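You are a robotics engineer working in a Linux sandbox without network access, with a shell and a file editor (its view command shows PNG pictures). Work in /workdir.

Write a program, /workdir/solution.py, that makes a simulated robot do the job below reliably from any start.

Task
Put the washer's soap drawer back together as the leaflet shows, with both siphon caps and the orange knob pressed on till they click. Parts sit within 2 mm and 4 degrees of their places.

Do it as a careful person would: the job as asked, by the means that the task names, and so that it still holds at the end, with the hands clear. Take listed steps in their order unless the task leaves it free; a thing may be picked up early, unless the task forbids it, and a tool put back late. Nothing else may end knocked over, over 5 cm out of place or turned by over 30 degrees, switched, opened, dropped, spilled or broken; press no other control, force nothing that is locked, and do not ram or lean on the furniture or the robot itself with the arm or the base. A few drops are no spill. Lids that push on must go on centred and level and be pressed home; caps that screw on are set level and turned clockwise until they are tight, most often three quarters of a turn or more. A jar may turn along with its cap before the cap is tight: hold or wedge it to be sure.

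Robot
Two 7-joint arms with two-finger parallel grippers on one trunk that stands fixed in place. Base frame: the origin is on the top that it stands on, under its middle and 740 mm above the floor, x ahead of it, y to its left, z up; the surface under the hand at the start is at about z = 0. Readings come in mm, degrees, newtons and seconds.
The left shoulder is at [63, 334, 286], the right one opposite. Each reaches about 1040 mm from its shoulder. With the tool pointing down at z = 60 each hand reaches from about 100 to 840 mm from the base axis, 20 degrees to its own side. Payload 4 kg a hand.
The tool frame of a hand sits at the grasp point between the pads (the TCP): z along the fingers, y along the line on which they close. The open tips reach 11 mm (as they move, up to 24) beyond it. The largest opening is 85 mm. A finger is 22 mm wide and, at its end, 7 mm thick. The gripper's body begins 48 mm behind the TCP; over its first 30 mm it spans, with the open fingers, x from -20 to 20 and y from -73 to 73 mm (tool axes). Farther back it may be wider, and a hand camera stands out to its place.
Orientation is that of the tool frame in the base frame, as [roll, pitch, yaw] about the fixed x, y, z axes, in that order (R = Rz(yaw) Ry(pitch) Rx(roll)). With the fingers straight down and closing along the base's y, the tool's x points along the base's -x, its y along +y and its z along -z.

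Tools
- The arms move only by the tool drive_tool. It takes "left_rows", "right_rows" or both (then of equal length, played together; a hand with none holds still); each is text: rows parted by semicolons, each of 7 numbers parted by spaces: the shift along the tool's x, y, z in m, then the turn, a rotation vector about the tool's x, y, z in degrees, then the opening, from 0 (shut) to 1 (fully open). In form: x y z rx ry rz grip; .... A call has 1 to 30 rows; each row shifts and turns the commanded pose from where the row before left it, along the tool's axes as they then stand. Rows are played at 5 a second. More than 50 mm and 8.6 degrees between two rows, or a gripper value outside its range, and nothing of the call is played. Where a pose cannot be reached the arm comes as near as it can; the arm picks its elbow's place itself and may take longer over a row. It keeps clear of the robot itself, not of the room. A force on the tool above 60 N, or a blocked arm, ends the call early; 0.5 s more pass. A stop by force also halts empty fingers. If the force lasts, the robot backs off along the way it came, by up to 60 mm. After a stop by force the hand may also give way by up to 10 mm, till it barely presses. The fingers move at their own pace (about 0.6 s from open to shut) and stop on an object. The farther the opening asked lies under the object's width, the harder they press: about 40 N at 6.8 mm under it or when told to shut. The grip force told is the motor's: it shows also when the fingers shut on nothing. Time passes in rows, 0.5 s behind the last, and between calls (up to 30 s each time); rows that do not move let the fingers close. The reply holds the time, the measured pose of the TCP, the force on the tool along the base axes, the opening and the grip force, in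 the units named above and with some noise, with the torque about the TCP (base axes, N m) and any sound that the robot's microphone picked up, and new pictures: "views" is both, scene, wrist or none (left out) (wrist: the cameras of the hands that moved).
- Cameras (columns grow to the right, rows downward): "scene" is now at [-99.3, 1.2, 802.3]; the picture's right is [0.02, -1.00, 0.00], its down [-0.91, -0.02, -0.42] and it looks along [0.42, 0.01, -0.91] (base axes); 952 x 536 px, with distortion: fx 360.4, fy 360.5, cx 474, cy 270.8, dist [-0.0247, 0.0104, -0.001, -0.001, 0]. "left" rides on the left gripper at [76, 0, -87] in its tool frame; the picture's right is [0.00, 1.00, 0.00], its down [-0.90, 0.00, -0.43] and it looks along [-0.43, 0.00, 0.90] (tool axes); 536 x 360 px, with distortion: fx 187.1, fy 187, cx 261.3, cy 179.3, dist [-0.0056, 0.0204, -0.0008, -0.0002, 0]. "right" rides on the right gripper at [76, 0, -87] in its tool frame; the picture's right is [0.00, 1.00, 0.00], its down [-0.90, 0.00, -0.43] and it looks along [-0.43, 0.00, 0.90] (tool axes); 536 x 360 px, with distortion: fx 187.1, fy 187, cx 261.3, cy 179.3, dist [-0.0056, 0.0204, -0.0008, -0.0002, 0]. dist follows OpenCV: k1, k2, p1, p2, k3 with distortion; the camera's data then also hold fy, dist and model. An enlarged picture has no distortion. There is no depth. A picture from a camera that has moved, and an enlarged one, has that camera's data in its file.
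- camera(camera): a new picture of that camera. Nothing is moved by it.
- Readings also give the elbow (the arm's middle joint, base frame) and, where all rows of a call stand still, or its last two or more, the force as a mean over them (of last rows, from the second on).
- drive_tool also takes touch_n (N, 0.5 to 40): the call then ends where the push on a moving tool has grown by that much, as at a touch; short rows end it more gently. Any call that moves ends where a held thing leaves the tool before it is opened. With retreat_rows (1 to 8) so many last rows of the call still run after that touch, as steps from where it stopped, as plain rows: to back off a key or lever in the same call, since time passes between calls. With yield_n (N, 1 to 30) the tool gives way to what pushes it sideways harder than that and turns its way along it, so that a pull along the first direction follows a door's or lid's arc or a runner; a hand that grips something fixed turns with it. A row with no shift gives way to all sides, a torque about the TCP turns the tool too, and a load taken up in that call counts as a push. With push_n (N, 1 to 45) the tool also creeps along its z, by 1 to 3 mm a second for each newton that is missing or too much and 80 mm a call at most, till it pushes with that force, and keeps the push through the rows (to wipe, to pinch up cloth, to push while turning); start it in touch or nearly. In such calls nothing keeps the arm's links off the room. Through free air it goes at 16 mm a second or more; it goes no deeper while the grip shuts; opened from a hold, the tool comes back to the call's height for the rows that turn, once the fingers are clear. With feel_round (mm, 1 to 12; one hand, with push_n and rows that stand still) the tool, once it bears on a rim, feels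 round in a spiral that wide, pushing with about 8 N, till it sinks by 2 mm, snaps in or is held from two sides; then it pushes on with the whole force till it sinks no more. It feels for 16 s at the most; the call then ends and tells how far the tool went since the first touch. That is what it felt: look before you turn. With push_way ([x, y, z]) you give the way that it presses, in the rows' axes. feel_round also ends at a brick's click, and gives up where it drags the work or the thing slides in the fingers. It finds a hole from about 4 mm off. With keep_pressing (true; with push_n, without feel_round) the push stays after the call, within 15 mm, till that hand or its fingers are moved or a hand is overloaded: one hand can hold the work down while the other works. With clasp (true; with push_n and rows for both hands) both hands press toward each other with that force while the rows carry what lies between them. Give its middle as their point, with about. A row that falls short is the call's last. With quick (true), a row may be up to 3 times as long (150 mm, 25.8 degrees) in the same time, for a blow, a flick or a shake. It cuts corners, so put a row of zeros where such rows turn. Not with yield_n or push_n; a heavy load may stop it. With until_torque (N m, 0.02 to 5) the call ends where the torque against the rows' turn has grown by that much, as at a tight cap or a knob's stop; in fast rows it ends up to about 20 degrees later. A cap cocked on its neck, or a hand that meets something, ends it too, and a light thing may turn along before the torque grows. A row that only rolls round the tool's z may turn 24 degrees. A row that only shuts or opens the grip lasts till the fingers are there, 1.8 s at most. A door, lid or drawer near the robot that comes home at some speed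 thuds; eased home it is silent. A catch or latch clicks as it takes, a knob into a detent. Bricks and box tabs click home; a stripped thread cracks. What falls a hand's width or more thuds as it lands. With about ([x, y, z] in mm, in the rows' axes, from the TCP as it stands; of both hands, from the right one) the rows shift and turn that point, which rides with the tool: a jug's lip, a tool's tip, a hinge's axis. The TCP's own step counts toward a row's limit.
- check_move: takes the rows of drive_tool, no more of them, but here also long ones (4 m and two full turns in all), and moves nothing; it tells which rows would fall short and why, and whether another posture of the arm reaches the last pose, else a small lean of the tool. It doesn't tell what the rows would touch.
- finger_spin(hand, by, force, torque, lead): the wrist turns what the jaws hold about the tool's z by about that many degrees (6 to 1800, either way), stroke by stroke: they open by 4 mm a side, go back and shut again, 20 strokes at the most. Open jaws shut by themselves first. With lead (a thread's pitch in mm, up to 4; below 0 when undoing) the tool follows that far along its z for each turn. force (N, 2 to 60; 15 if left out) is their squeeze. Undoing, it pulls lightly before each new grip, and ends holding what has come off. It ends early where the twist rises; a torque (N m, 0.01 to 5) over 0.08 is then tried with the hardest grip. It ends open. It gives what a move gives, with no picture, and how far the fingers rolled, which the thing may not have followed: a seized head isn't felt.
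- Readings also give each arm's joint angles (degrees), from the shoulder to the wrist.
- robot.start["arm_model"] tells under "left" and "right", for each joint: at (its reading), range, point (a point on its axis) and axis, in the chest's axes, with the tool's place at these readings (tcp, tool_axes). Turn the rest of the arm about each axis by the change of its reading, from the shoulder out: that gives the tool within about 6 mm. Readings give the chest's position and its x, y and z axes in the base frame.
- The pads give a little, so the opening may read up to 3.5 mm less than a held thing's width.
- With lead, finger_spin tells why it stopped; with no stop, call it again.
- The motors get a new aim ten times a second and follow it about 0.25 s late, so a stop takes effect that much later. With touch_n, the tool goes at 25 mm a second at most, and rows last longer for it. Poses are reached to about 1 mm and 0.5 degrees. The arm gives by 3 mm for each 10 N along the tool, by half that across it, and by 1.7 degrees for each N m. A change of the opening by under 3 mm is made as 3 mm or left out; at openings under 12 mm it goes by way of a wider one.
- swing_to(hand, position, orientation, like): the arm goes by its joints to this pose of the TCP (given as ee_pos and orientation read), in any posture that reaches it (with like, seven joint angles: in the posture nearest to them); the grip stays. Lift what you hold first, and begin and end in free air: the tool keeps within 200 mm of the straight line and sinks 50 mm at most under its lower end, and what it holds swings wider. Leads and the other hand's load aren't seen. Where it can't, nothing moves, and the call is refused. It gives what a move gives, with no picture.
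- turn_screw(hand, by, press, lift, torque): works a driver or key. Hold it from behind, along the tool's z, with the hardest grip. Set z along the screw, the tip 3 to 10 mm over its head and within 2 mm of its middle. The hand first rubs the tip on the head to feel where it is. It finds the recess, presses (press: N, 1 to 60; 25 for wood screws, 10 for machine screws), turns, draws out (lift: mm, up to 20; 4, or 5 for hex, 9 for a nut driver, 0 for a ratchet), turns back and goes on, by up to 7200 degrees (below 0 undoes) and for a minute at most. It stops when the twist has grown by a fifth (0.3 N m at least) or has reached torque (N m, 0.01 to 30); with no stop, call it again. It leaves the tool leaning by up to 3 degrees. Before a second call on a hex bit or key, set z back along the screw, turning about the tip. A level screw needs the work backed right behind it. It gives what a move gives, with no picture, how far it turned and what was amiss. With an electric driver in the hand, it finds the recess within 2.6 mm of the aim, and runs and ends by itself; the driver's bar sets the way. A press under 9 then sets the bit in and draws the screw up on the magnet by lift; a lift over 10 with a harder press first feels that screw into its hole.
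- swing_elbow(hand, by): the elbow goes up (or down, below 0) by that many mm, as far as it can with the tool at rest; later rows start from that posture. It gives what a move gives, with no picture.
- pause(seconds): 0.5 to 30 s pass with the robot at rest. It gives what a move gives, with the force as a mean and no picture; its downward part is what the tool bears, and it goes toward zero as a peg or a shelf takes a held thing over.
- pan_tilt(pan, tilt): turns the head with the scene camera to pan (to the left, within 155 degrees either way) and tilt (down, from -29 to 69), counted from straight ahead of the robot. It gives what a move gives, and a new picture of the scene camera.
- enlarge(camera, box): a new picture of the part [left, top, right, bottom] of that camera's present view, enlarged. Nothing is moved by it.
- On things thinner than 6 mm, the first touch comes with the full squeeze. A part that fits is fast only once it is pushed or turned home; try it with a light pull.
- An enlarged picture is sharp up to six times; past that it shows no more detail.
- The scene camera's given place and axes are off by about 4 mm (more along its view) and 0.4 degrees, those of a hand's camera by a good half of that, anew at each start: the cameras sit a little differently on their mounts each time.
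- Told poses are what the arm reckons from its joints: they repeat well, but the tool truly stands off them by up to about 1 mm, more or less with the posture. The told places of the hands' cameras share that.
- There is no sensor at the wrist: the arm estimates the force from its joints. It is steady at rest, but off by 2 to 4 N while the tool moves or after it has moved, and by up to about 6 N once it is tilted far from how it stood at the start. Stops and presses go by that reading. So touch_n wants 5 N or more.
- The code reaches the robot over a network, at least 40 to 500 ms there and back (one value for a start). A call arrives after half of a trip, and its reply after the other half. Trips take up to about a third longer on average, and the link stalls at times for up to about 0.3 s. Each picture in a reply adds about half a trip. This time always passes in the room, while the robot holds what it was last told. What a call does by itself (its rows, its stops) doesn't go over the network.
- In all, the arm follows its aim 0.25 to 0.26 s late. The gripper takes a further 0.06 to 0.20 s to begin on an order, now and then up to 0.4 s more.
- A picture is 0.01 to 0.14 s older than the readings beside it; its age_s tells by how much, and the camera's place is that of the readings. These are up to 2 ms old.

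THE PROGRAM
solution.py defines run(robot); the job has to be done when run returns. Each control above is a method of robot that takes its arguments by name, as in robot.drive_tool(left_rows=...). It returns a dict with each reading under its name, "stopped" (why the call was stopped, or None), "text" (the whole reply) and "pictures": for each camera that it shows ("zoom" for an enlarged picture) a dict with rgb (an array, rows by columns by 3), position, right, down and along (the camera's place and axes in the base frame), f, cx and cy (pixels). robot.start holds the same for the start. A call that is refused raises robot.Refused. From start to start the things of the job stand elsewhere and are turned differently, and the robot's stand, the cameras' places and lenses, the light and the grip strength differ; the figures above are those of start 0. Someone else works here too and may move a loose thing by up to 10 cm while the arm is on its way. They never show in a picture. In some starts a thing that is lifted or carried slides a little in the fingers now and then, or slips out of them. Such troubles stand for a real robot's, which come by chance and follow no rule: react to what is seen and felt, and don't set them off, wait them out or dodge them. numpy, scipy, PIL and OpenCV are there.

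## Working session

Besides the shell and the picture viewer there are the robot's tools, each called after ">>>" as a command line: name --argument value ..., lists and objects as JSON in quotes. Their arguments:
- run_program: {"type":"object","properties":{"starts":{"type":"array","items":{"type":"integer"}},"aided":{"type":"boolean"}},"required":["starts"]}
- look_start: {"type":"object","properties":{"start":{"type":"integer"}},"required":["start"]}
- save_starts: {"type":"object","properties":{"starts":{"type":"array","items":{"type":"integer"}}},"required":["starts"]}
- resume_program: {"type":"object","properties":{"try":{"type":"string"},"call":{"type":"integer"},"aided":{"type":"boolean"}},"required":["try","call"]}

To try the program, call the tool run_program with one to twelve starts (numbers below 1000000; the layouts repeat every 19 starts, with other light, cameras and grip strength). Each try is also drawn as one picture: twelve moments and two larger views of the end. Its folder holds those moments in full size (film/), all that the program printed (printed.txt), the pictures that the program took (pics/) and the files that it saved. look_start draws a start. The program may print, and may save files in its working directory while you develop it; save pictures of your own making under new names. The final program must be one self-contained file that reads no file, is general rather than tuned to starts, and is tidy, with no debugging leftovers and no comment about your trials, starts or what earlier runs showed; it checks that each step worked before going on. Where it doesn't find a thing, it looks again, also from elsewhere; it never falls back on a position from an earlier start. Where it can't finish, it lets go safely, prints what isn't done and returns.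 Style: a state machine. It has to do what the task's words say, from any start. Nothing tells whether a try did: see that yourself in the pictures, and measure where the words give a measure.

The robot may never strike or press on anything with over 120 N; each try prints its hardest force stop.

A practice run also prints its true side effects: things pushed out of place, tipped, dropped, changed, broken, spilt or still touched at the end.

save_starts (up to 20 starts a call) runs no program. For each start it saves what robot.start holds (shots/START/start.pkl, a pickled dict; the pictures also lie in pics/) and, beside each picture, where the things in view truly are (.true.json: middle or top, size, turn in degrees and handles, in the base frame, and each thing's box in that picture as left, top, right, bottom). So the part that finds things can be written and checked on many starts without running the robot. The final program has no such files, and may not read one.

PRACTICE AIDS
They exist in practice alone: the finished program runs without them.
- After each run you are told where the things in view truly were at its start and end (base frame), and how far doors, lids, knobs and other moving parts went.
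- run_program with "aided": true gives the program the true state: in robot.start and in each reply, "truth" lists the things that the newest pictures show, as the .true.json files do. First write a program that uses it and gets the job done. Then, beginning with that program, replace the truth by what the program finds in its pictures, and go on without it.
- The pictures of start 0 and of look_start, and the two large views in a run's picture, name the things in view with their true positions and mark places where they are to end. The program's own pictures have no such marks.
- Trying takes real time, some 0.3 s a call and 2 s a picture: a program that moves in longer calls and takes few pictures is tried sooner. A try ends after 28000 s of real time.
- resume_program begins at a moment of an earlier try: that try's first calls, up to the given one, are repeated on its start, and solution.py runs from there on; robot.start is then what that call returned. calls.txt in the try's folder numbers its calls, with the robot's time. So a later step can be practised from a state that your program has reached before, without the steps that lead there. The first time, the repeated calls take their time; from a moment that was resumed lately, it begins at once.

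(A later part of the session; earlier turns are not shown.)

```bash
cd /workdir && cat src/p6_search.py src/p7_arm.py
```

```text
# ---------------------------------------------------------- finding things

def ramp(value, start, end):
    return np.clip((value - start) / (end - start), 0, 1)


def colour_map(picture, colour, white):
    """How much each pixel looks like a colour, from 0 to 1; `white` is the tub's colour."""
    rgb = picture.blurred(0.7) / np.float32(white)
    hue, saturation, value = cv2.split(cv2.cvtColor(rgb, cv2.COLOR_RGB2HSV))
    bands = {"blue": (195, 235, 0.3), "yellow": (45, 66, 0.42), "orange": (10, 38, 0.58),
             "green": (90, 146, 0.36), "mat": (135, 195, 0.13)}
    if colour in bands:
        low, high, least = bands[colour]
        return (ramp(np.minimum(hue - low, high - hue), -3, 3) * ramp(saturation, least - 0.04, least + 0.04)
                * ramp(value, 0.06, 0.14))
    red, green, blue = cv2.split(rgb / np.maximum(value, 0.01)[..., None])
    warmest = np.clip(0.10 + 0.4 * (1 - value), 0.10, 0.24) if colour == "white" else 0.12
    return (ramp(red - blue, warmest + 0.03, warmest - 0.03) * ramp(green - red, 0.2, 0.12)
            * ramp(saturation, 0.34, 0.26) * ramp(value, 0.14, 0.24))


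def paint(picture, solids, size=None, gain=1.0, origin=0.0):
    """The pixels that these solids cover, in the picture or in a scaled cut of it."""
    mask = np.zeros(size or (picture.height, picture.width), np.uint8)
    ahead = (solids.corners - picture.eye) @ picture.T[:3, 2] > 20
    for pixels, seen in zip((picture.project(solids.corners) - origin) * gain, ahead):
        if seen.sum() > 2:
            cv2.fillConvexPoly(mask, cv2.convexHull(np.rint(pixels[seen] * 8).astype(np.int32)), 1, shift=3)
    return mask


def grown(mask, pixels):
    return cv2.dilate(mask, cv2.getStructuringElement(cv2.MORPH_ELLIPSE, (2 * pixels + 1,) * 2))


def find_board(picture):
    """The tub's rough pose from the board's green mat, or None."""
    step = 4.0
    x, y = np.meshgrid(np.arange(0, 760, step), np.arange(-640, 640, step), indexing="ij")
    pixels = picture.project(np.stack([x, y, np.full_like(x, BOARD_TOP)], -1))
    white = np.percentile(picture.rgb.reshape(-1, 3), 97, axis=0)
    mat = (sample(colour_map(picture, "mat", white), pixels) > 0.5) & picture.holds(pixels)
    labels, count = ndimage.label(ndimage.binary_opening(mat, iterations=2))
    sizes = np.bincount(labels.ravel(), minlength=3)[1:]
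    patches = np.isin(labels, 1 + np.flatnonzero(sizes * step ** 2 > 4000))
    if not patches.any():
        return None
    centre, sides, angle = cv2.minAreaRect(np.c_[x[patches], y[patches]].astype(np.float32))
    if abs(max(sides) - 711) > 50 or abs(min(sides) - 271) > 50:
        return None
    yaw = (angle + (90 if sides[0] > sides[1] else 0) + 90) % 180 - 90
    return shift(*centre) @ turn(Z, yaw) @ shift(10)


class Search:
    """Looks for the outline of a part among the patches of its colour in one picture.

    `unsure` marks pixels that tell nothing, and `settle` sets a pose down on
    whatever lies under it.
    """

    def __init__(self, picture, part, likeness, unsure, settle):
        self.picture, self.part, self.settle = picture, part, settle
        self.field = np.where(unsure, 0, 2 * likeness - 1).astype(np.float32)
        self.length = float(np.linalg.norm(part.shape.high - part.shape.low))

    def guesses(self):
        """The poses that match best, best first."""
        matches = [match for pixel, box in self._patches() for match in self._match(pixel, box)]
        return self.part.distinct([T for score, T in sorted(matches, key=lambda m: -m[0]) if score > 0.25])[:6]

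    def _patches(self):
        mask = cv2.morphologyEx((self.field > 0).astype(np.uint8), cv2.MORPH_OPEN, np.ones((2, 2), np.uint8))
        _, _, stats, centres = cv2.connectedComponentsWithStats(mask)
        sides = np.sort(self.part.shape.high - self.part.shape.low)
        for index in 1 + np.argsort(-stats[1:, 4])[:5]:
            scale = self.picture.scale(self.picture.on_level(centres[index], 20)[0])
            if stats[index, 4] > 0.2 * sides[0] * sides[2] * scale ** 2:
                yield centres[index], stats[index, :4]

    def _placed(self, turned, pixel):
        """The part, turned so, with its middle on this pixel's ray."""
        middle, height = apply(turned, self.part.shape.middle), 20
        for _ in range(2):
            T = self.settle(self.part.shape, shift(*(self.picture.on_level(pixel, height)[0] - middle)) @ turned)
            height = apply(T, self.part.shape.middle)[2]
        return T

    def _template(self, T, gain):
        """Weights that favour the colour inside the outline and none just outside it."""
        solids = self.part.shape.solids.moved(T)
        pixels = self.picture.project(solids.corners.reshape(-1, 3))
        origin = pixels.min(0) - 4 / gain
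        width, height = np.minimum((pixels.max(0) - origin) * gain + 5, 300).astype(int)
        inside = paint(self.picture, solids, (height, width), gain, origin)
        ring = grown(inside, 3) - inside
        return (0.5 * inside / max(inside.sum(), 1) - 0.5 * ring / max(ring.sum(), 1)).astype(np.float32), origin

    def _cut(self, origin, size, gain):
        blurred = cv2.GaussianBlur(self.field, (0, 0), max(0.4 / gain, 0.3))
        return cv2.warpAffine(blurred, np.c_[np.eye(2), -origin] * gain, tuple(int(s) for s in size))

    def _gain(self, point):
        """The scale at which the part is about 90 pixels long, or 45 if it is small."""
        return (45 if self.part.round else 90) / (self.length * self.picture.scale(point))

    def _match(self, pixel, box):
        gain = self._gain(self.picture.on_level(pixel, 20)[0])
        origin = box[:2] - 70 / gain
        cut = self._cut(origin, box[2:] * gain + 140, gain)
        for rest in self.part.rests:
            upright_round = self.part.round and rest[2, 2] > 0.9
            for yaw in (0,) if upright_round else np.arange(0, 180, 15) if self.part.round else np.arange(0, 360, 7.5):
                turned = turn(Z, yaw) @ rest
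                template, corner = self._template(self._placed(turned, pixel), gain)
                if np.all(np.array(template.shape) <= cut.shape):
                    _, score, _, at = cv2.minMaxLoc(cv2.matchTemplate(cut, template, cv2.TM_CCORR))
                    yield score, self._placed(turned, pixel + origin + np.array(at) / gain - corner)

    def agreement(self, T):
        """How well the part's outline at this pose agrees with its colour, up to 1."""
        gain = 1.5 * self._gain(apply(T, self.part.shape.middle))
        template, origin = self._template(T, gain)
        return float(np.sum(template * self._cut(origin, template.shape[::-1], gain)))


# ------------------------------------------------------------------- the arms

class Setback(Exception):
    """A step did not work as planned; the job decides how to go on."""


@functools.lru_cache(maxsize=None)
def gripper(opening):
    """The hand at this opening, in its tool frame."""
    h, t = opening / 2, tip_reach(opening)
    bodies = [Block((-20, 20), (-42, 42), (-90, -48)), Block((-58, -30), (-15, 15), (-110, -80)),
              Block((20, 102), (-18, 18), (-120, -90)), Block((0, 78), (-47, 47), (-190, -142)),
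              Round((0, 0), (46, 46), (-310, -142)), Round((0, 0), (38, 38), (-142, -90))]
    for s in SIDES:
        bodies += [Block((-11, 11), (s * h, s * (h + 7)), (t - 37.5, t)),
                   Block((-8, 8), (s * (h + 7), s * (h + 13.5)), (t - 37.5, t - 6)),
                   Block((-14, 14), (s * (h + 1), s * (h + 32)), (t - 55, t - 38)),
                   Block((-19.5, 19.5), (s * 6, s * (h + 14)), (-78, t - 43)),
                   Block((-14, 14), (s * 30, s * max(70, h + 32)), (-90, t - 50))]
    return Shape(bodies, spacing=5.0)


def thinned(points, cell):
    """One of the points from each cube of this size."""
    return points[np.unique(np.floor(points / cell), axis=0, return_index=True)[1]]


def rod(a, b, radius):
    z = unit(b - a)
    x = unit(np.cross(z, np.eye(3)[np.argmin(np.abs(z))]))
    body = Round((0, 0), (radius, radius), (-0.8 * radius, np.linalg.norm(b - a) + 0.8 * radius))
    return Solids.of([body]).moved(pose(a, np.stack([x, np.cross(z, x), z], 1)))


def zyz(R):
    """Both sets of z-y-z angles for each rotation matrix."""
    first = np.degrees(np.stack([np.arctan2(R[:, 1, 2], R[:, 0, 2]), np.arccos(np.clip(R[:, 2, 2], -1, 1)),
                                 np.arctan2(R[:, 2, 1], -R[:, 2, 0])], 1))
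    return first, first * (1, -1, 1) + (180, 0, 180)


class Chain:
    """Kinematics of a seven-joint arm with a ball shoulder and a ball wrist."""

    SWIVELS = np.radians(np.arange(-75, 76, 15))
    LINK_RADII = np.array([58, 52, 52, 52, 52, 58, 52, 50, 50, 50])

    def __init__(self, model, chest):
        points, axes = np.array(model["point"], float), unit(model["axis"])
        tool = pose(model["tcp"], np.array(model["tool_axes"]).T)
        for i in reversed(range(7)):
            back = shift(*points[i]) @ turn(axes[i], -model["at"][i]) @ shift(*-points[i])
            points[i + 1:], axes[i + 1:], tool = apply(back, points[i + 1:]), axes[i + 1:] @ back[:3, :3].T, back @ tool
        self.points, self.axes = points + chest, np.round(axes)
        self.tool = pose(tool[:3, 3] + chest, np.round(tool[:3, :3]))
        self.limits = np.array(model["range"], float)
        self.shoulder = np.r_[self.points[0, :2], self.points[1, 2]]
        self.upper, self.fore, self.hand = np.diff(np.r_[self.points[[1, 3, 5], 2], self.tool[2, 3]])

    def forward(self, postures):
        """The tool's poses, and the centres of balls that fill the links, for rows of joint angles."""
        postures = np.atleast_2d(postures)
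        G, joints = np.tile(np.eye(4), (len(postures), 1, 1)), []
        for point, axis, angles in zip(self.points, self.axes, postures.T):
            joints.append(G[:, :3, :3] @ point + G[:, :3, 3])
            link = np.tile(np.eye(4), (len(postures), 1, 1))
            link[:, :3, :3] = Rotation.from_rotvec(np.outer(angles, axis), degrees=True).as_matrix()
            link[:, :3, 3] = point - link[:, :3, :3] @ point
            G = G @ link
        balls = np.concatenate([np.linspace(joints[1], joints[3], 6), np.linspace(joints[3], joints[5], 5)[1:]])
        return G @ self.tool, balls.swapaxes(0, 1)

    def inverse(self, T):
        """Joint angles for a tool pose, for each swivel of the elbow, and their room to the limits."""
        line = T[:3, 3] - self.hand * T[:3, 2] - self.shoulder
        span, u = np.linalg.norm(line), unit(line)
        bend = np.arccos(np.clip((span ** 2 - self.upper ** 2 - self.fore ** 2) / (2 * self.upper * self.fore), -1, 1))
        up = unit(Z - u * u[2])
        along = np.clip((span ** 2 + self.upper ** 2 - self.fore ** 2) / (2 * span * self.upper), -1, 1)
        out = np.outer(np.cos(self.SWIVELS), up) + np.outer(np.sin(self.SWIVELS), np.cross(u, up))
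        z = along * u + np.sqrt(1 - along ** 2) * out
        x = np.sqrt(1 - along ** 2) * u - along * out
        shoulder = np.stack([x, np.cross(z, x), z], 2)
        wrist = (shoulder @ spin(Y * np.degrees(bend))).swapaxes(1, 2) @ T[:3, :3] @ self.tool[:3, :3].T
        elbow = np.full((len(z), 1), np.degrees(bend))
        postures = np.vstack([np.hstack([a, elbow, b]) for a in zyz(shoulder) for b in zyz(wrist)])
        postures = (postures * self.axes.sum(1) + 180) % 360 - 180
        room = np.minimum(postures - self.limits[:, 0], self.limits[:, 1] - postures) * (0.3, 1, 0.3, 1.5, 0.3, 1, 0.4)
        return postures, np.minimum(room.min(1), postures[:, 3] - 15)

    def refine(self, posture, T):
        """Corrects a posture from `inverse` for the small sideways offsets of the links."""
        for _ in range(3):
            tools = self.forward(posture + np.vstack([np.zeros(7), np.eye(7)]) / 10)[0]
            misses = np.c_[tools[:, :3, 3] - T[:3, 3], 5 * spin_vector(tools[:, :3, :3] @ T[:3, :3].T)]
            posture = posture - np.linalg.lstsq(10 * (misses[1:] - misses[0]).T, misses[0], rcond=None)[0]
        return posture


class Arm:
    """One arm: its readings, its camera and its moves. `held` is the pose of its `load` in the tool frame."""

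    REST = {"left": (-35, 0, 0, 80, 0, 100, 0), "right": (0, 0, 0, 80, 0, 100, 0)}

    def __init__(self, robot, name):
        self.robot, self.name = robot, name
        self.chain = Chain(robot.start["arm_model"][name], np.array(robot.start["chest position"]))
        self.rest = np.array(self.REST[name], float)
        self.read(robot.start)
        self.asked = 85.0
        self.view = Picture(robot.start["pictures"][name])
        self.camera = invert(self.T) @ self.view.told
        self.load, self.held = None, None

    def read(self, reply):
        self.T = pose(reply[self.name + "_ee_pos"],
                      Rotation.from_euler("xyz", reply[self.name + "_orientation"], degrees=True).as_matrix())
        self.joints = np.array(reply[self.name + "_joint angles"], float)
        self.opening = reply[self.name + "_width"]
        return reply

    def shape(self):
        return gripper(round(max(self.opening, 0)))

    def pedestal(self):
        return rod(self.chain.shoulder * (1, 1, 0), self.chain.shoulder, 54)

    def solids(self, joints=None):
        """The whole arm as it stands, or in another posture."""
        tools, balls = self.chain.forward(self.joints if joints is None else joints)
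        tool = self.T if joints is None else tools[0]
        return (self.shape().solids.moved(tool) + self.pedestal()
                + rod(balls[0, 0], balls[0, 5], 55) + rod(balls[0, 5], balls[0, -1], 50))

    def outline(self):
        """Points on the hand and on what it holds, in the tool frame."""
        points = self.shape().points
        if self.load:
            points = np.vstack([points, apply(self.held, self.load.shape.points)])
        return thinned(points, 14)

    # -- planning

    def link_room(self, postures, obstacles):
        """How far the links keep from the obstacles in each posture."""
        balls = self.chain.forward(postures)[1][:, 1:]
        gaps = obstacles.gaps(balls.reshape(-1, 3), 120).reshape(len(balls), -1)
        return (gaps - Chain.LINK_RADII[1:]).min(1)

    def hand_room(self, postures, points, obstacles):
        """How far the hand keeps from the obstacles and from its own upper arm in each posture."""
        tools, balls = self.chain.forward(postures)
        placed = points @ tools[:, :3, :3].swapaxes(1, 2) + tools[:, None, :3, 3]
        gaps = (obstacles + self.pedestal()).gaps(placed.reshape(-1, 3), 40).reshape(len(tools), -1)
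        own = np.linalg.norm(placed[:, ::3, None] - balls[:, None, :6], axis=3) - Chain.LINK_RADII[:6]
        return np.minimum(gaps.min(1), own.min((1, 2)))

    def posture(self, poses, obstacles, start=None):
        """Cost and joint angles of the best posture for the first pose that can drive on through the others."""
        postures, room = self.chain.inverse(poses[0])
        paths = [postures]
        for T in poses[1:]:
            following, more = self.chain.inverse(T)
            room = np.where(np.abs(following - paths[-1]).max(1) < 60, np.minimum(room, more), -1)
            paths.append(following)
        swivel = np.tile(np.abs(Chain.SWIVELS), 4)
        travel = np.abs(postures - (self.joints if start is None else start))
        costs = travel.max(1) / 120 + travel.sum(1) / 600 + swivel + 6 / np.maximum(room, 0.1) + 3 * (postures[:, 5] < 0)
        valid = np.flatnonzero(room > 3)
        if not len(valid):
            return np.inf, None
        clear = self.link_room(np.vstack([p[valid] for p in paths]), obstacles).reshape(len(paths), -1).min(0)
        costs = np.where(clear > 18, costs[valid] + 30 / np.maximum(clear, 1), np.inf)
        best = np.argmin(costs)
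        if not np.isfinite(costs[best]):
            return np.inf, None
        return costs[best], self.chain.refine(postures[valid[best]], poses[0])

    def route(self, goal, obstacles, detour=0):
        """Postures that lead to the goal by straight, clear joint moves, or None. Each `detour` gives others."""
        points = self.outline()
        ends = np.array([self.joints, goal])
        links = min(15, self.link_room(ends, obstacles).min() - 3)
        hand = min(22, self.hand_room(ends, points, obstacles).min() - 2)

        def clear(a, b):
            between = np.linspace(a, b, int(np.abs(b - a).max() / 2) + 2)
            return all(self.link_room(part, obstacles).min() > links and self.hand_room(part, points, obstacles).min() > hand
                       for part in (between[2::5], between) if len(part))

        if not detour and clear(*ends):
            return [goal]
        random = np.random.default_rng(detour)
        from_start, from_goal = [], []
        for attempt in range(400):
            centre = (ends.mean(0), ends[0], ends[1], (ends.mean(0) + self.rest) / 2)[attempt % 4]
            via = np.clip(centre + random.normal(size=7) * (6 + 4 * detour + attempt / 10), *(self.chain.limits + (8, -8)).T)
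            if self.link_room(via, obstacles)[0] < 25 or self.hand_room(via, points, obstacles)[0] < 35:
                continue
            first, last = clear(ends[0], via), clear(via, goal)
            if first and last:
                return [via, goal]
            if first or last:
                for other in (from_goal if first else from_start)[-2:] if attempt > 60 else ():
                    if clear(via, other):
                        return [via, other, goal] if first else [other, via, goal]
                (from_start if first else from_goal).append(via)
        return None

    # -- moving

    def swing(self, goal, obstacles):
        """Goes to a posture through free air; where the robot refuses a route, it tries others."""
        for attempt in range(5):
            if np.abs(goal - self.joints).max() < 1.5:
                return
            route = self.route(goal, obstacles, attempt)
            if route is None:
                break
            try:
                for posture in route:
                    self._swing_straight(posture)
                return
            except self.robot.Refused:
                pass
        raise Setback(f"the {self.name} arm finds no clear way")

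    def _swing_straight(self, goal):
        tools = self.chain.forward(np.linspace(self.joints, goal, 21))[0]
        places = tools[:, :3, 3]
        bow = np.linalg.norm(places - np.linspace(places[0], places[-1], 21), axis=1).max()
        if bow > 140 or places[:, 2].min() < min(places[0, 2], places[-1, 2]) - 30:
            self._swing_straight((self.joints + goal) / 2)
            return self._swing_straight(goal)
        reply = self.read(self.robot.swing_to(hand=self.name, position=places[-1].tolist(),
                                              orientation=roll_pitch_yaw(tools[-1]), like=goal.tolist()))
        if reply["stopped"]:
            raise Setback(f"a swing was stopped: {reply['stopped']}")

    def play(self, rows, **options):
        """Plays rows of shift (mm) and turn at the opening last asked for."""
        for first in range(0, len(rows), 30):
            text = "; ".join(" ".join(f"{v:.6f}" for v in (*np.divide(row[:3], 1000), *row[3:], self.asked / 85))
                             for row in rows[first:first + 30])
            reply = self.read(self.robot.drive_tool(**{self.name + "_rows": text}, **options))
            if reply["stopped"]:
                break
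        return reply

    def drive(self, goal, step=12.0, **options):
        """Goes straight to a pose, `step` mm a row. Tells whether nothing stopped it."""
        length, angle = distance(self.T, goal)
        count = int(max(length / step, angle / 4)) + 1
        poses = [blend(self.T, goal, i / count) for i in range(count + 1)]
        steps = [invert(a) @ b for a, b in zip(poses, poses[1:])]
        return not self.play([np.r_[S[:3, 3], spin_vector(S[:3, :3])] for S in steps], **options)["stopped"]

    def trim(self, goal, probes, tolerance=0.5):
        """Nudges the tool till these points of the tool frame lie, seen from above, as they do at the goal."""
        for _ in range(8):
            misses = apply(self.T, probes) - apply(goal, probes)
            if np.linalg.norm(misses * (1, 1, 0.3), axis=1).max() < tolerance and distance(self.T, goal)[1] < 0.6:
                break
            self.drive(blend(self.T, goal, 0.8) if distance(self.T, goal)[0] < 1.5 else goal, 4)
            tolerance *= 1.07

    def fingers(self, opening):
        self.asked = float(opening)
        self.play([np.zeros(6)])

    def press(self, force, rows=6):
        """Pushes along the tool with this force. Tells whether a click was heard."""
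        return "click" in self.play([np.zeros(6)] * rows, push_n=force)["text"].lower()
```

```bash
cd /workdir && cat src/p8_bench.py src/p9_plan.py
```

```text
# ------------------------------------------------------- what the robot knows

def best(fits):
    return max(fits, key=lambda fit: fit.support)


class Bench:
    """The cameras, the tub, the parts, and all that stands in the arms' way."""

    HEAD_TILT = 62

    def __init__(self, robot):
        self.robot = robot
        self.arms = [Arm(robot, name) for name in ("left", "right")]
        self.parts = leaflet_parts()
        self.head = Picture(robot.start["pictures"]["scene"])
        self.tub = self.leaflet = None
        self.mounts, self.white = {}, {}

    def other(self, arm):
        return self.arms[arm is self.arms[0]]

    def seat(self, part):
        return self.tub @ part.seat

    # -- solids

    def furniture(self):
        solids = MAST + BOOM
        if self.tub is not None:
            solids += (TABLE + AIRER + STATION.solids).moved(self.tub)
        return solids if self.leaflet is None else solids + LEAFLET.solids.moved(self.leaflet)

    def things(self, *but):
        """The furniture and the parts that lie about or sit in the tub."""
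        skipped = (*but, *(arm.load for arm in self.arms))
        return sum((part.solids() for part in self.parts if part not in skipped), self.furniture())

    def obstacles(self, arm, parked=False):
        """All that is in an arm's way, with the other arm as it stands or once it is parked."""
        other = self.other(arm)
        if parked:
            return self.things() + other.solids(other.rest)
        load = other.load.shape.solids.moved(other.T @ other.held) if other.load else NOTHING
        return self.things() + other.solids() + load

    def screens(self, part):
        """What may hide a part from a camera, beside the robot itself."""
        station = Solids.of(TUB_BODIES + CLEATS + RACKS).moved(self.tub)
        return sum((other.solids() for other in self.parts if other is not part), station)

    def settle(self, shape, T):
        """The pose with the shape set down on the table, the board or the tub's floor."""
        x, y, _ = apply(invert(self.tub) @ T, shape.middle)
        ground = TUB_FLOOR if abs(x) < 107 and abs(y) < 82 else BOARD_TOP if -150 < x < 130 and abs(y) < 360 else 0
        return shift(z=self.tub[2, 3] + ground - apply(T, shape.corners)[:, 2].min()) @ T

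    # -- pictures

    def turn_head(self, pan=0, tilt=HEAD_TILT):
        reply = self.robot.pan_tilt(pan=pan, tilt=tilt)
        self.head = self._picture(reply["pictures"]["scene"], "scene")
        return self.head

    def _picture(self, data, camera):
        cover = MAST + self.arms[0].solids() + self.arms[1].solids()
        return Picture(data, self.mounts.get(camera), cover, camera)

    def close_up(self, arm, points, margin=12.0):
        """An enlarged picture of these points, by a hand's camera or (with no arm) the head's."""
        camera = arm.name if arm else "scene"
        view, told = (arm.view, arm.T @ arm.camera) if arm else (self.head, self.head.told)
        T = told @ self.mounts.get(camera, np.eye(4))
        points = np.reshape(points, (-1, 3))
        pixels = view.project(points, T)
        frame = np.array([view.width, view.height])
        border = margin * view.focal[0] / max((points.mean(0) - T[:3, 3]) @ T[:3, 2], 50)
        size = frame * np.clip(np.max((np.ptp(pixels, axis=0) + 2 * border) / frame), 1 / 6, 1)
        corner = np.clip((pixels.min(0) + pixels.max(0) - size) / 2, 0, frame - size)
        box = [int(round(v)) for v in (*corner, *(corner + size))]
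        return self._picture(self.robot.enlarge(camera=camera, box=box)["pictures"]["zoom"], camera)

    def overview(self):
        """The head's picture of the board and the table round it."""
        return self.close_up(None, apply(self.tub, [(x, y, 0) for x in (-260, 200) for y in (-440, 440)]), 0)

    def learn_white(self, picture):
        floor = np.array([[(x, y, TUB_FLOOR) for x in range(-80, 90, 8)] for y in range(-64, 70, 8)], float)
        colours = sample(picture.blurred(1.0), picture.project(apply(self.tub, floor)))
        self.white[picture.camera] = np.percentile(colours.reshape(-1, 3), 75, axis=0)

    # -- finding

    def find_leaflet(self, picture):
        guesses = [self.tub @ shift(160, y, 2.5) @ turn(Y, 30) for y in range(-120, 121, 40)]
        tub = TUB.solids.moved(self.tub)
        self.leaflet = best(Fit(LEAFLET, T, [picture], (12, 25, 0.1, 0.1, 0.1, 2.5), 35, tub) for T in guesses).T

    def _unsure(self, part, picture):
        """Pixels that can't show the part, or that may have its colour for another reason."""
        pale = ("white", "grey")
        alike = pale if part.colour in pale else (part.colour,)
        solids = sum((p.solids() for p in self.parts if p is not part and p.colour in alike),
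                     picture.cover + LEAFLET.solids.moved(self.leaflet))
        if part.colour in pale:
            solids += TUB.solids.moved(self.tub)
        rows, columns = np.mgrid[:picture.height:4, :picture.width:4]
        ground = apply(invert(self.tub), picture.on_level(np.c_[columns.ravel(), rows.ravel()], 0))
        beyond = np.any((ground < TABLE.low) | (ground > TABLE.high), 1, where=[True, True, False]).reshape(rows.shape)
        beyond = beyond.repeat(4, 0).repeat(4, 1)[:picture.height, :picture.width]
        return (grown(paint(picture, solids), 2) > 0) | beyond

    def find(self, part, picture):
        """The poses at which this picture may show the part, the likeliest first."""
        likeness = colour_map(picture, part.colour, self.white[picture.camera])
        search = Search(picture, part, likeness, self._unsure(part, picture), self.settle)
        screens = self.screens(part)

        def rated(T):
            fit = Fit(part.shape, T, [picture], (4, 4, 0.3, 4, 4, 6), 8, screens)
            return min(fit.support, fit.count / 40) + search.agreement(fit.T) + 0.1 * fit.T[2, 2] * (part.shape is not CAP), fit.T

        options = sorted(map(rated, search.guesses()), key=lambda option: -option[0])
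        random = np.random.default_rng(0)
        for attempt in range(24):
            if not options or options[0][0] > 1.6:
                break
            T = options[attempt % 3 % len(options)][1]
            shaken = about(apply(T, part.shape.middle), twist(random.normal(size=6) * (4, 4, 0, 6, 6, 3))) @ T
            options = sorted(options + [rated(self.settle(part.shape, shaken))], key=lambda option: -option[0])
        self.scores = [round(o[0], 2) for o in options[:6]]
        return part.distinct([T for score, T in options if score > max(1.0, options[0][0] - 0.3)])

    def look_round(self):
        """Finds the leaflet and all loose parts anew in the head's picture, the large ones first."""
        picture = self.overview()
        self.find_leaflet(picture)
        loose = [part for part in self.parts if not part.placed]
        for part in loose:
            part.T = None
        for part in sorted(loose, key=lambda part: -part.area):
            part.guesses = self.find(part, picture)
            part.T = part.guesses[0] if part.guesses else None

    # -- measuring

    def measure(self, part, guesses, pictures):
        """The best fit to these pictures, of the guesses and of their look-alikes."""
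        screens = self.screens(part)

        def fitted(T, spread, reach):
            return Fit(part.shape, T, pictures, spread, reach, screens, drift=1.0)

        fit = best(fitted(T, (5, 5, 5, 6, 6, 5), 10) for T in guesses[:4])
        random = np.random.default_rng(0)
        for _ in range(8):
            if fit.support < 0.65:
                shaken = about(apply(fit.T, part.shape.middle), twist(random.normal(size=6) * 5)) @ fit.T
                fit = best([fit, fitted(shaken, (5, 5, 5, 6, 6, 5), 10)])
        rivals = [fitted(T, (1.5, 1.5, 1.5, 2, 2, 2), 3) for T in part.look_alikes(fit.T)]
        self.scores = [round(rival.evidence) for rival in rivals]
        return max(rivals, key=lambda rival: rival.evidence)

    def anchor(self, pictures, part):
        """Corrects the pose of pictures from one viewpoint by the tub in the first of them."""
        screens = sum((p.solids() for p in self.parts if p.placed or p is part), NOTHING)
        fit = Fit(TUB, self.tub, pictures[:1], (1.5, 1.5, 1.5, 0.4, 0.4, 0.4), 4, screens)
        if fit.support < 0.4 or fit.count < 100:
            return []
        for picture in pictures:
            picture.remount(invert(picture.told) @ self.tub @ invert(fit.T) @ picture.T)
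        return pictures


# ------------------------------------------------------------------- planning

STANDOFF = 75.0
LIFT = 90.0
HOVER = 8.0
SIGHT = unit((-0.3, 0, 0.954))

Pick = collections.namedtuple("Pick", "cost arm grip opening posture")
HandOver = collections.namedtuple("HandOver", "cost grip giving taking")
Place = collections.namedtuple("Place", "cost T posture")


def cheapest(options):
    return min((o for o in options if o is not None and np.isfinite(o.cost)), key=lambda o: o.cost, default=None)


def room(opening, poses, solids):
    """The least gap between the hand, at these poses, and the solids."""
    points = gripper(round(opening)).points
    return solids.gaps(np.vstack([apply(T, points) for T in poses]), 12).min()


def approach(G):
    return [backed(G, length) for length in (0, 8, 20, 40, STANDOFF)]


def slanting(azimuth, zenith):
    """A line of sight that looks down at this angle from plumb, toward this bearing."""
    return spin(Z * azimuth) @ spin(-Y * zenith) @ -Z


def plan_view(bench, arms, points, sights, reach, screens=NOTHING, keep_off=NOTHING):
    """The arm and posture whose camera best sees these points; `sights` come in order of liking."""
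    centre, found = points.mean(0), (np.inf, None, None)
    for arm in arms:
        obstacles = bench.obstacles(arm, parked=not bench.other(arm).load) + keep_off
        hand = thinned(arm.shape().points, 14)
        for rank, sight in enumerate(sights):
            eye = centre - sight * reach
            blind = rank / 3 + 6 * screens.hide(points, eye).mean()
            aimed = Rotation.align_vectors([sight], [SIGHT])[0].as_matrix()
            for roll in range(0, 360, 30) if blind + 1 < found[0] else ():
                R = spin(sight * roll) @ aimed
                T = pose(eye - R @ arm.camera[:3, 3], R)
                gap = obstacles.gaps(apply(T, hand), 40).min()
                cost, posture = arm.posture([T], obstacles) if gap > 25 else (np.inf, None)
                cost += blind + angle_between(R[:, 2], -Z) / 60
                if cost < found[0]:
                    found = (cost, arm, posture)
    return found[1:]


def plan_place(bench, arm, part, held, grip):
    """The best way for this arm to bring the part, held so, down onto its seat."""
    things, obstacles = bench.things(part), bench.obstacles(arm, parked=True)
    options = []
    for angle in range(0, 360, 30) if part.round else (0,):
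        T = bench.seat(part) @ turn(Z, angle)
        G = T @ invert(held)
        gap = room(grip.opening(8), [G], things) if G[2, 2] < -0.7 else 0
        if gap > 1:
            cost, posture = arm.posture([raised(G, part.travel + STANDOFF), G], obstacles, arm.rest)
            options.append(Place(cost + 4 / gap + angle_between(G[:3, 2], -Z) / 30, T, posture))
    return cheapest(options)


@functools.lru_cache(maxsize=None)
def hands_apart(giving, taking):
    """The least gap between two hands while one takes a part from the other."""
    def gap(grip, slack, other):
        moving, still = gripper(round(grip.opening(slack))), gripper(round(other.width))
        poses = [invert(other.T) @ T for T in approach(grip.T)]
        return min(still.solids.gaps(np.vstack([apply(T, moving.points) for T in poses]), 12).min(),
                   moving.solids.gaps(apply(invert(poses[0]), still.points), 12).min())

    first = gap(taking, 12, giving)
    return first if first < 1 else min(first, gap(giving, 10, taking))


def plan_meeting(bench, giver, giving, taking):
    """Where two hands, leaning toward each other like a V, pass a part with these grips."""
    taker, things = bench.other(giver), bench.things()
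    a, b = giving.T[:3, 2], taking.T[:3, 2]
    across = unit(b - a)
    downs = [unit(a + b)] if angle_between(a, b) < 150 else [s * giving.T[:3, i] for s in SIDES for i in (0, 1)]
    side = np.sign(giver.chain.shoulder[1])
    meeting = (giving.T[:3, 3] + taking.T[:3, 3]) / 2
    options = [(abs(yaw) / 45 + abs(tilt) / 30 + abs(lean) / 40 + (y == 0) + z / 200, down, yaw, tilt, lean, y, z)
               for down in downs for yaw in (0, -30, 30, -60, 60) for tilt in (0, -20, 20) for lean in (0, 25, -25)
               for y in (-180, 180, 0) for z in (150, 220)]
    found = None
    for liking, down, yaw, tilt, lean, y, z in sorted(options, key=lambda option: option[0])[:120]:
        if found and liking + 4 > found.cost:
            break
        wanted = spin(Z * yaw) @ spin(Y * -lean) @ spin(X * tilt)
        R = wanted @ Rotation.align_vectors([side * Y, -Z], [across, down], [10, 1])[0].as_matrix()
        T = pose(apply(bench.tub, (0, y, z)) - R @ meeting, R)
        G, H = T @ giving.T, T @ taking.T
        if min(room(giving.width, [G], things), room(taking.width, [H], things)) < 12:
            continue
        cost, first = giver.posture([G, backed(G, STANDOFF)], things + taker.solids(taker.rest), giver.rest)
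        if first is not None:
            more, second = taker.posture([backed(H, STANDOFF), H], things + giver.solids(first), taker.rest)
            found = cheapest([found, HandOver(liking + cost + more, taking, first, second)])
    return found


def plan_hand_over(bench, giver, part, giving, places):
    """The best way to pass the part to a placing grip of the other hand; `places` keeps what was planned."""
    taker = bench.other(giver)
    grips = [g for g in part.grips if g.placing and angle_between(g.T[:3, 2], giving.T[:3, 2]) > 55]
    grips = [(g.cost + 6 / hands_apart(giving, g), g) for g in grips if hands_apart(giving, g) > 2]
    options = []
    for cost, grip in sorted(grips, key=lambda option: option[0])[:8]:
        if (taker, grip) not in places:
            places[taker, grip] = plan_place(bench, taker, part, invert(grip.T), grip)
        meeting = places[taker, grip] and plan_meeting(bench, giver, giving, grip)
        if meeting:
            options.append(meeting._replace(cost=meeting.cost + cost + places[taker, grip].cost))
        if len(options) == 2:
            break
    return cheapest(options)


def plain_picks(bench, part):
    """All clear ways to lift the part, the best first."""
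    things, picks = bench.things(part), []
    for grip in part.grips:
        G = part.T @ grip.T
        slant = angle_between(G[:3, 2], -Z)
        if slant > 48 or room(grip.width, [G], things) < 1:
            continue
        openings = [(grip.opening(slack), 12 / slack) for slack in (14, 7)]
        gaps = [room(opening, approach(G), things) for opening, _ in openings]
        choices = [(cost + 4 / min(gap, 6), opening) for (opening, cost), gap in zip(openings, gaps) if gap > 1]
        if choices:
            cost, opening = min(choices)
            picks += [Pick(cost + grip.cost + slant / 30, arm, grip, opening, None) for arm in bench.arms]
    found = []
    for pick in sorted(picks, key=lambda pick: pick.cost):
        if len(found) < 40:
            G = part.T @ pick.grip.T
            cost, posture = pick.arm.posture([backed(G, STANDOFF), G, raised(G, LIFT)], bench.obstacles(pick.arm, True),
                                             pick.arm.rest)
            if posture is not None:
                found.append(pick._replace(cost=pick.cost + cost, posture=posture))
    return sorted(found, key=lambda pick: pick.cost)


def plan_pick(bench, part, picks):
    """The best of these picks from which the part can go on to its seat, directly or by the other hand."""
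    places, options = {}, []
    for pick in [pick for pick in picks if pick.grip.placing]:
        place = plan_place(bench, pick.arm, part, invert(pick.grip.T), pick.grip) if len(options) < 4 else None
        if place:
            options.append(pick._replace(cost=pick.cost + place.cost))
    for pick in () if options else picks:
        hand_over = plan_hand_over(bench, pick.arm, part, pick.grip, places) if len(options) < 3 else None
        if hand_over:
            options.append(pick._replace(cost=pick.cost + hand_over.cost))
    return cheapest(options)


def plan_set_down(bench, arm):
    """A free spot on the board or the table for what the arm holds, with the fingers from above."""
    part, things, obstacles = arm.load, bench.things(), bench.obstacles(arm)
    tall = things.high[:, 2] > BOARD_TOP + 2
    beside = Solids(things.planes[tall], things.corners[tall])
    grid = [(x, y, 15) for x in (-220, -200, *range(-100, 81, 20)) for y in range(-320, 321, 20)]
    spots = apply(bench.tub, grid)
    free = beside.gaps(spots, part.size.max() / 2 + 50) - np.linalg.norm(spots - arm.T[:3, 3], axis=1) / 30
    inward = -arm.held[2, :3]
    axis = np.argmax(np.abs(inward))
    lying = pose(R=Rotation.align_vectors([Z], [np.eye(3)[axis] * np.sign(inward[axis])])[0].as_matrix())
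    options = []
    for spot, angle in itertools.product(thinned(spots[np.argsort(-free)[:25]], 60), range(0, 360, 30)):
        T = bench.settle(part.shape, shift(*spot) @ turn(Z, angle) @ lying @ shift(*-part.shape.middle))
        G = T @ invert(arm.held)
        gap = beside.gaps(apply(G, arm.outline()), 40).min()
        if gap > 6:
            cost, posture = arm.posture([raised(G, LIFT), G], obstacles)
            options.append(Place(cost + 60 / gap, T, posture))
    return cheapest(options)
```

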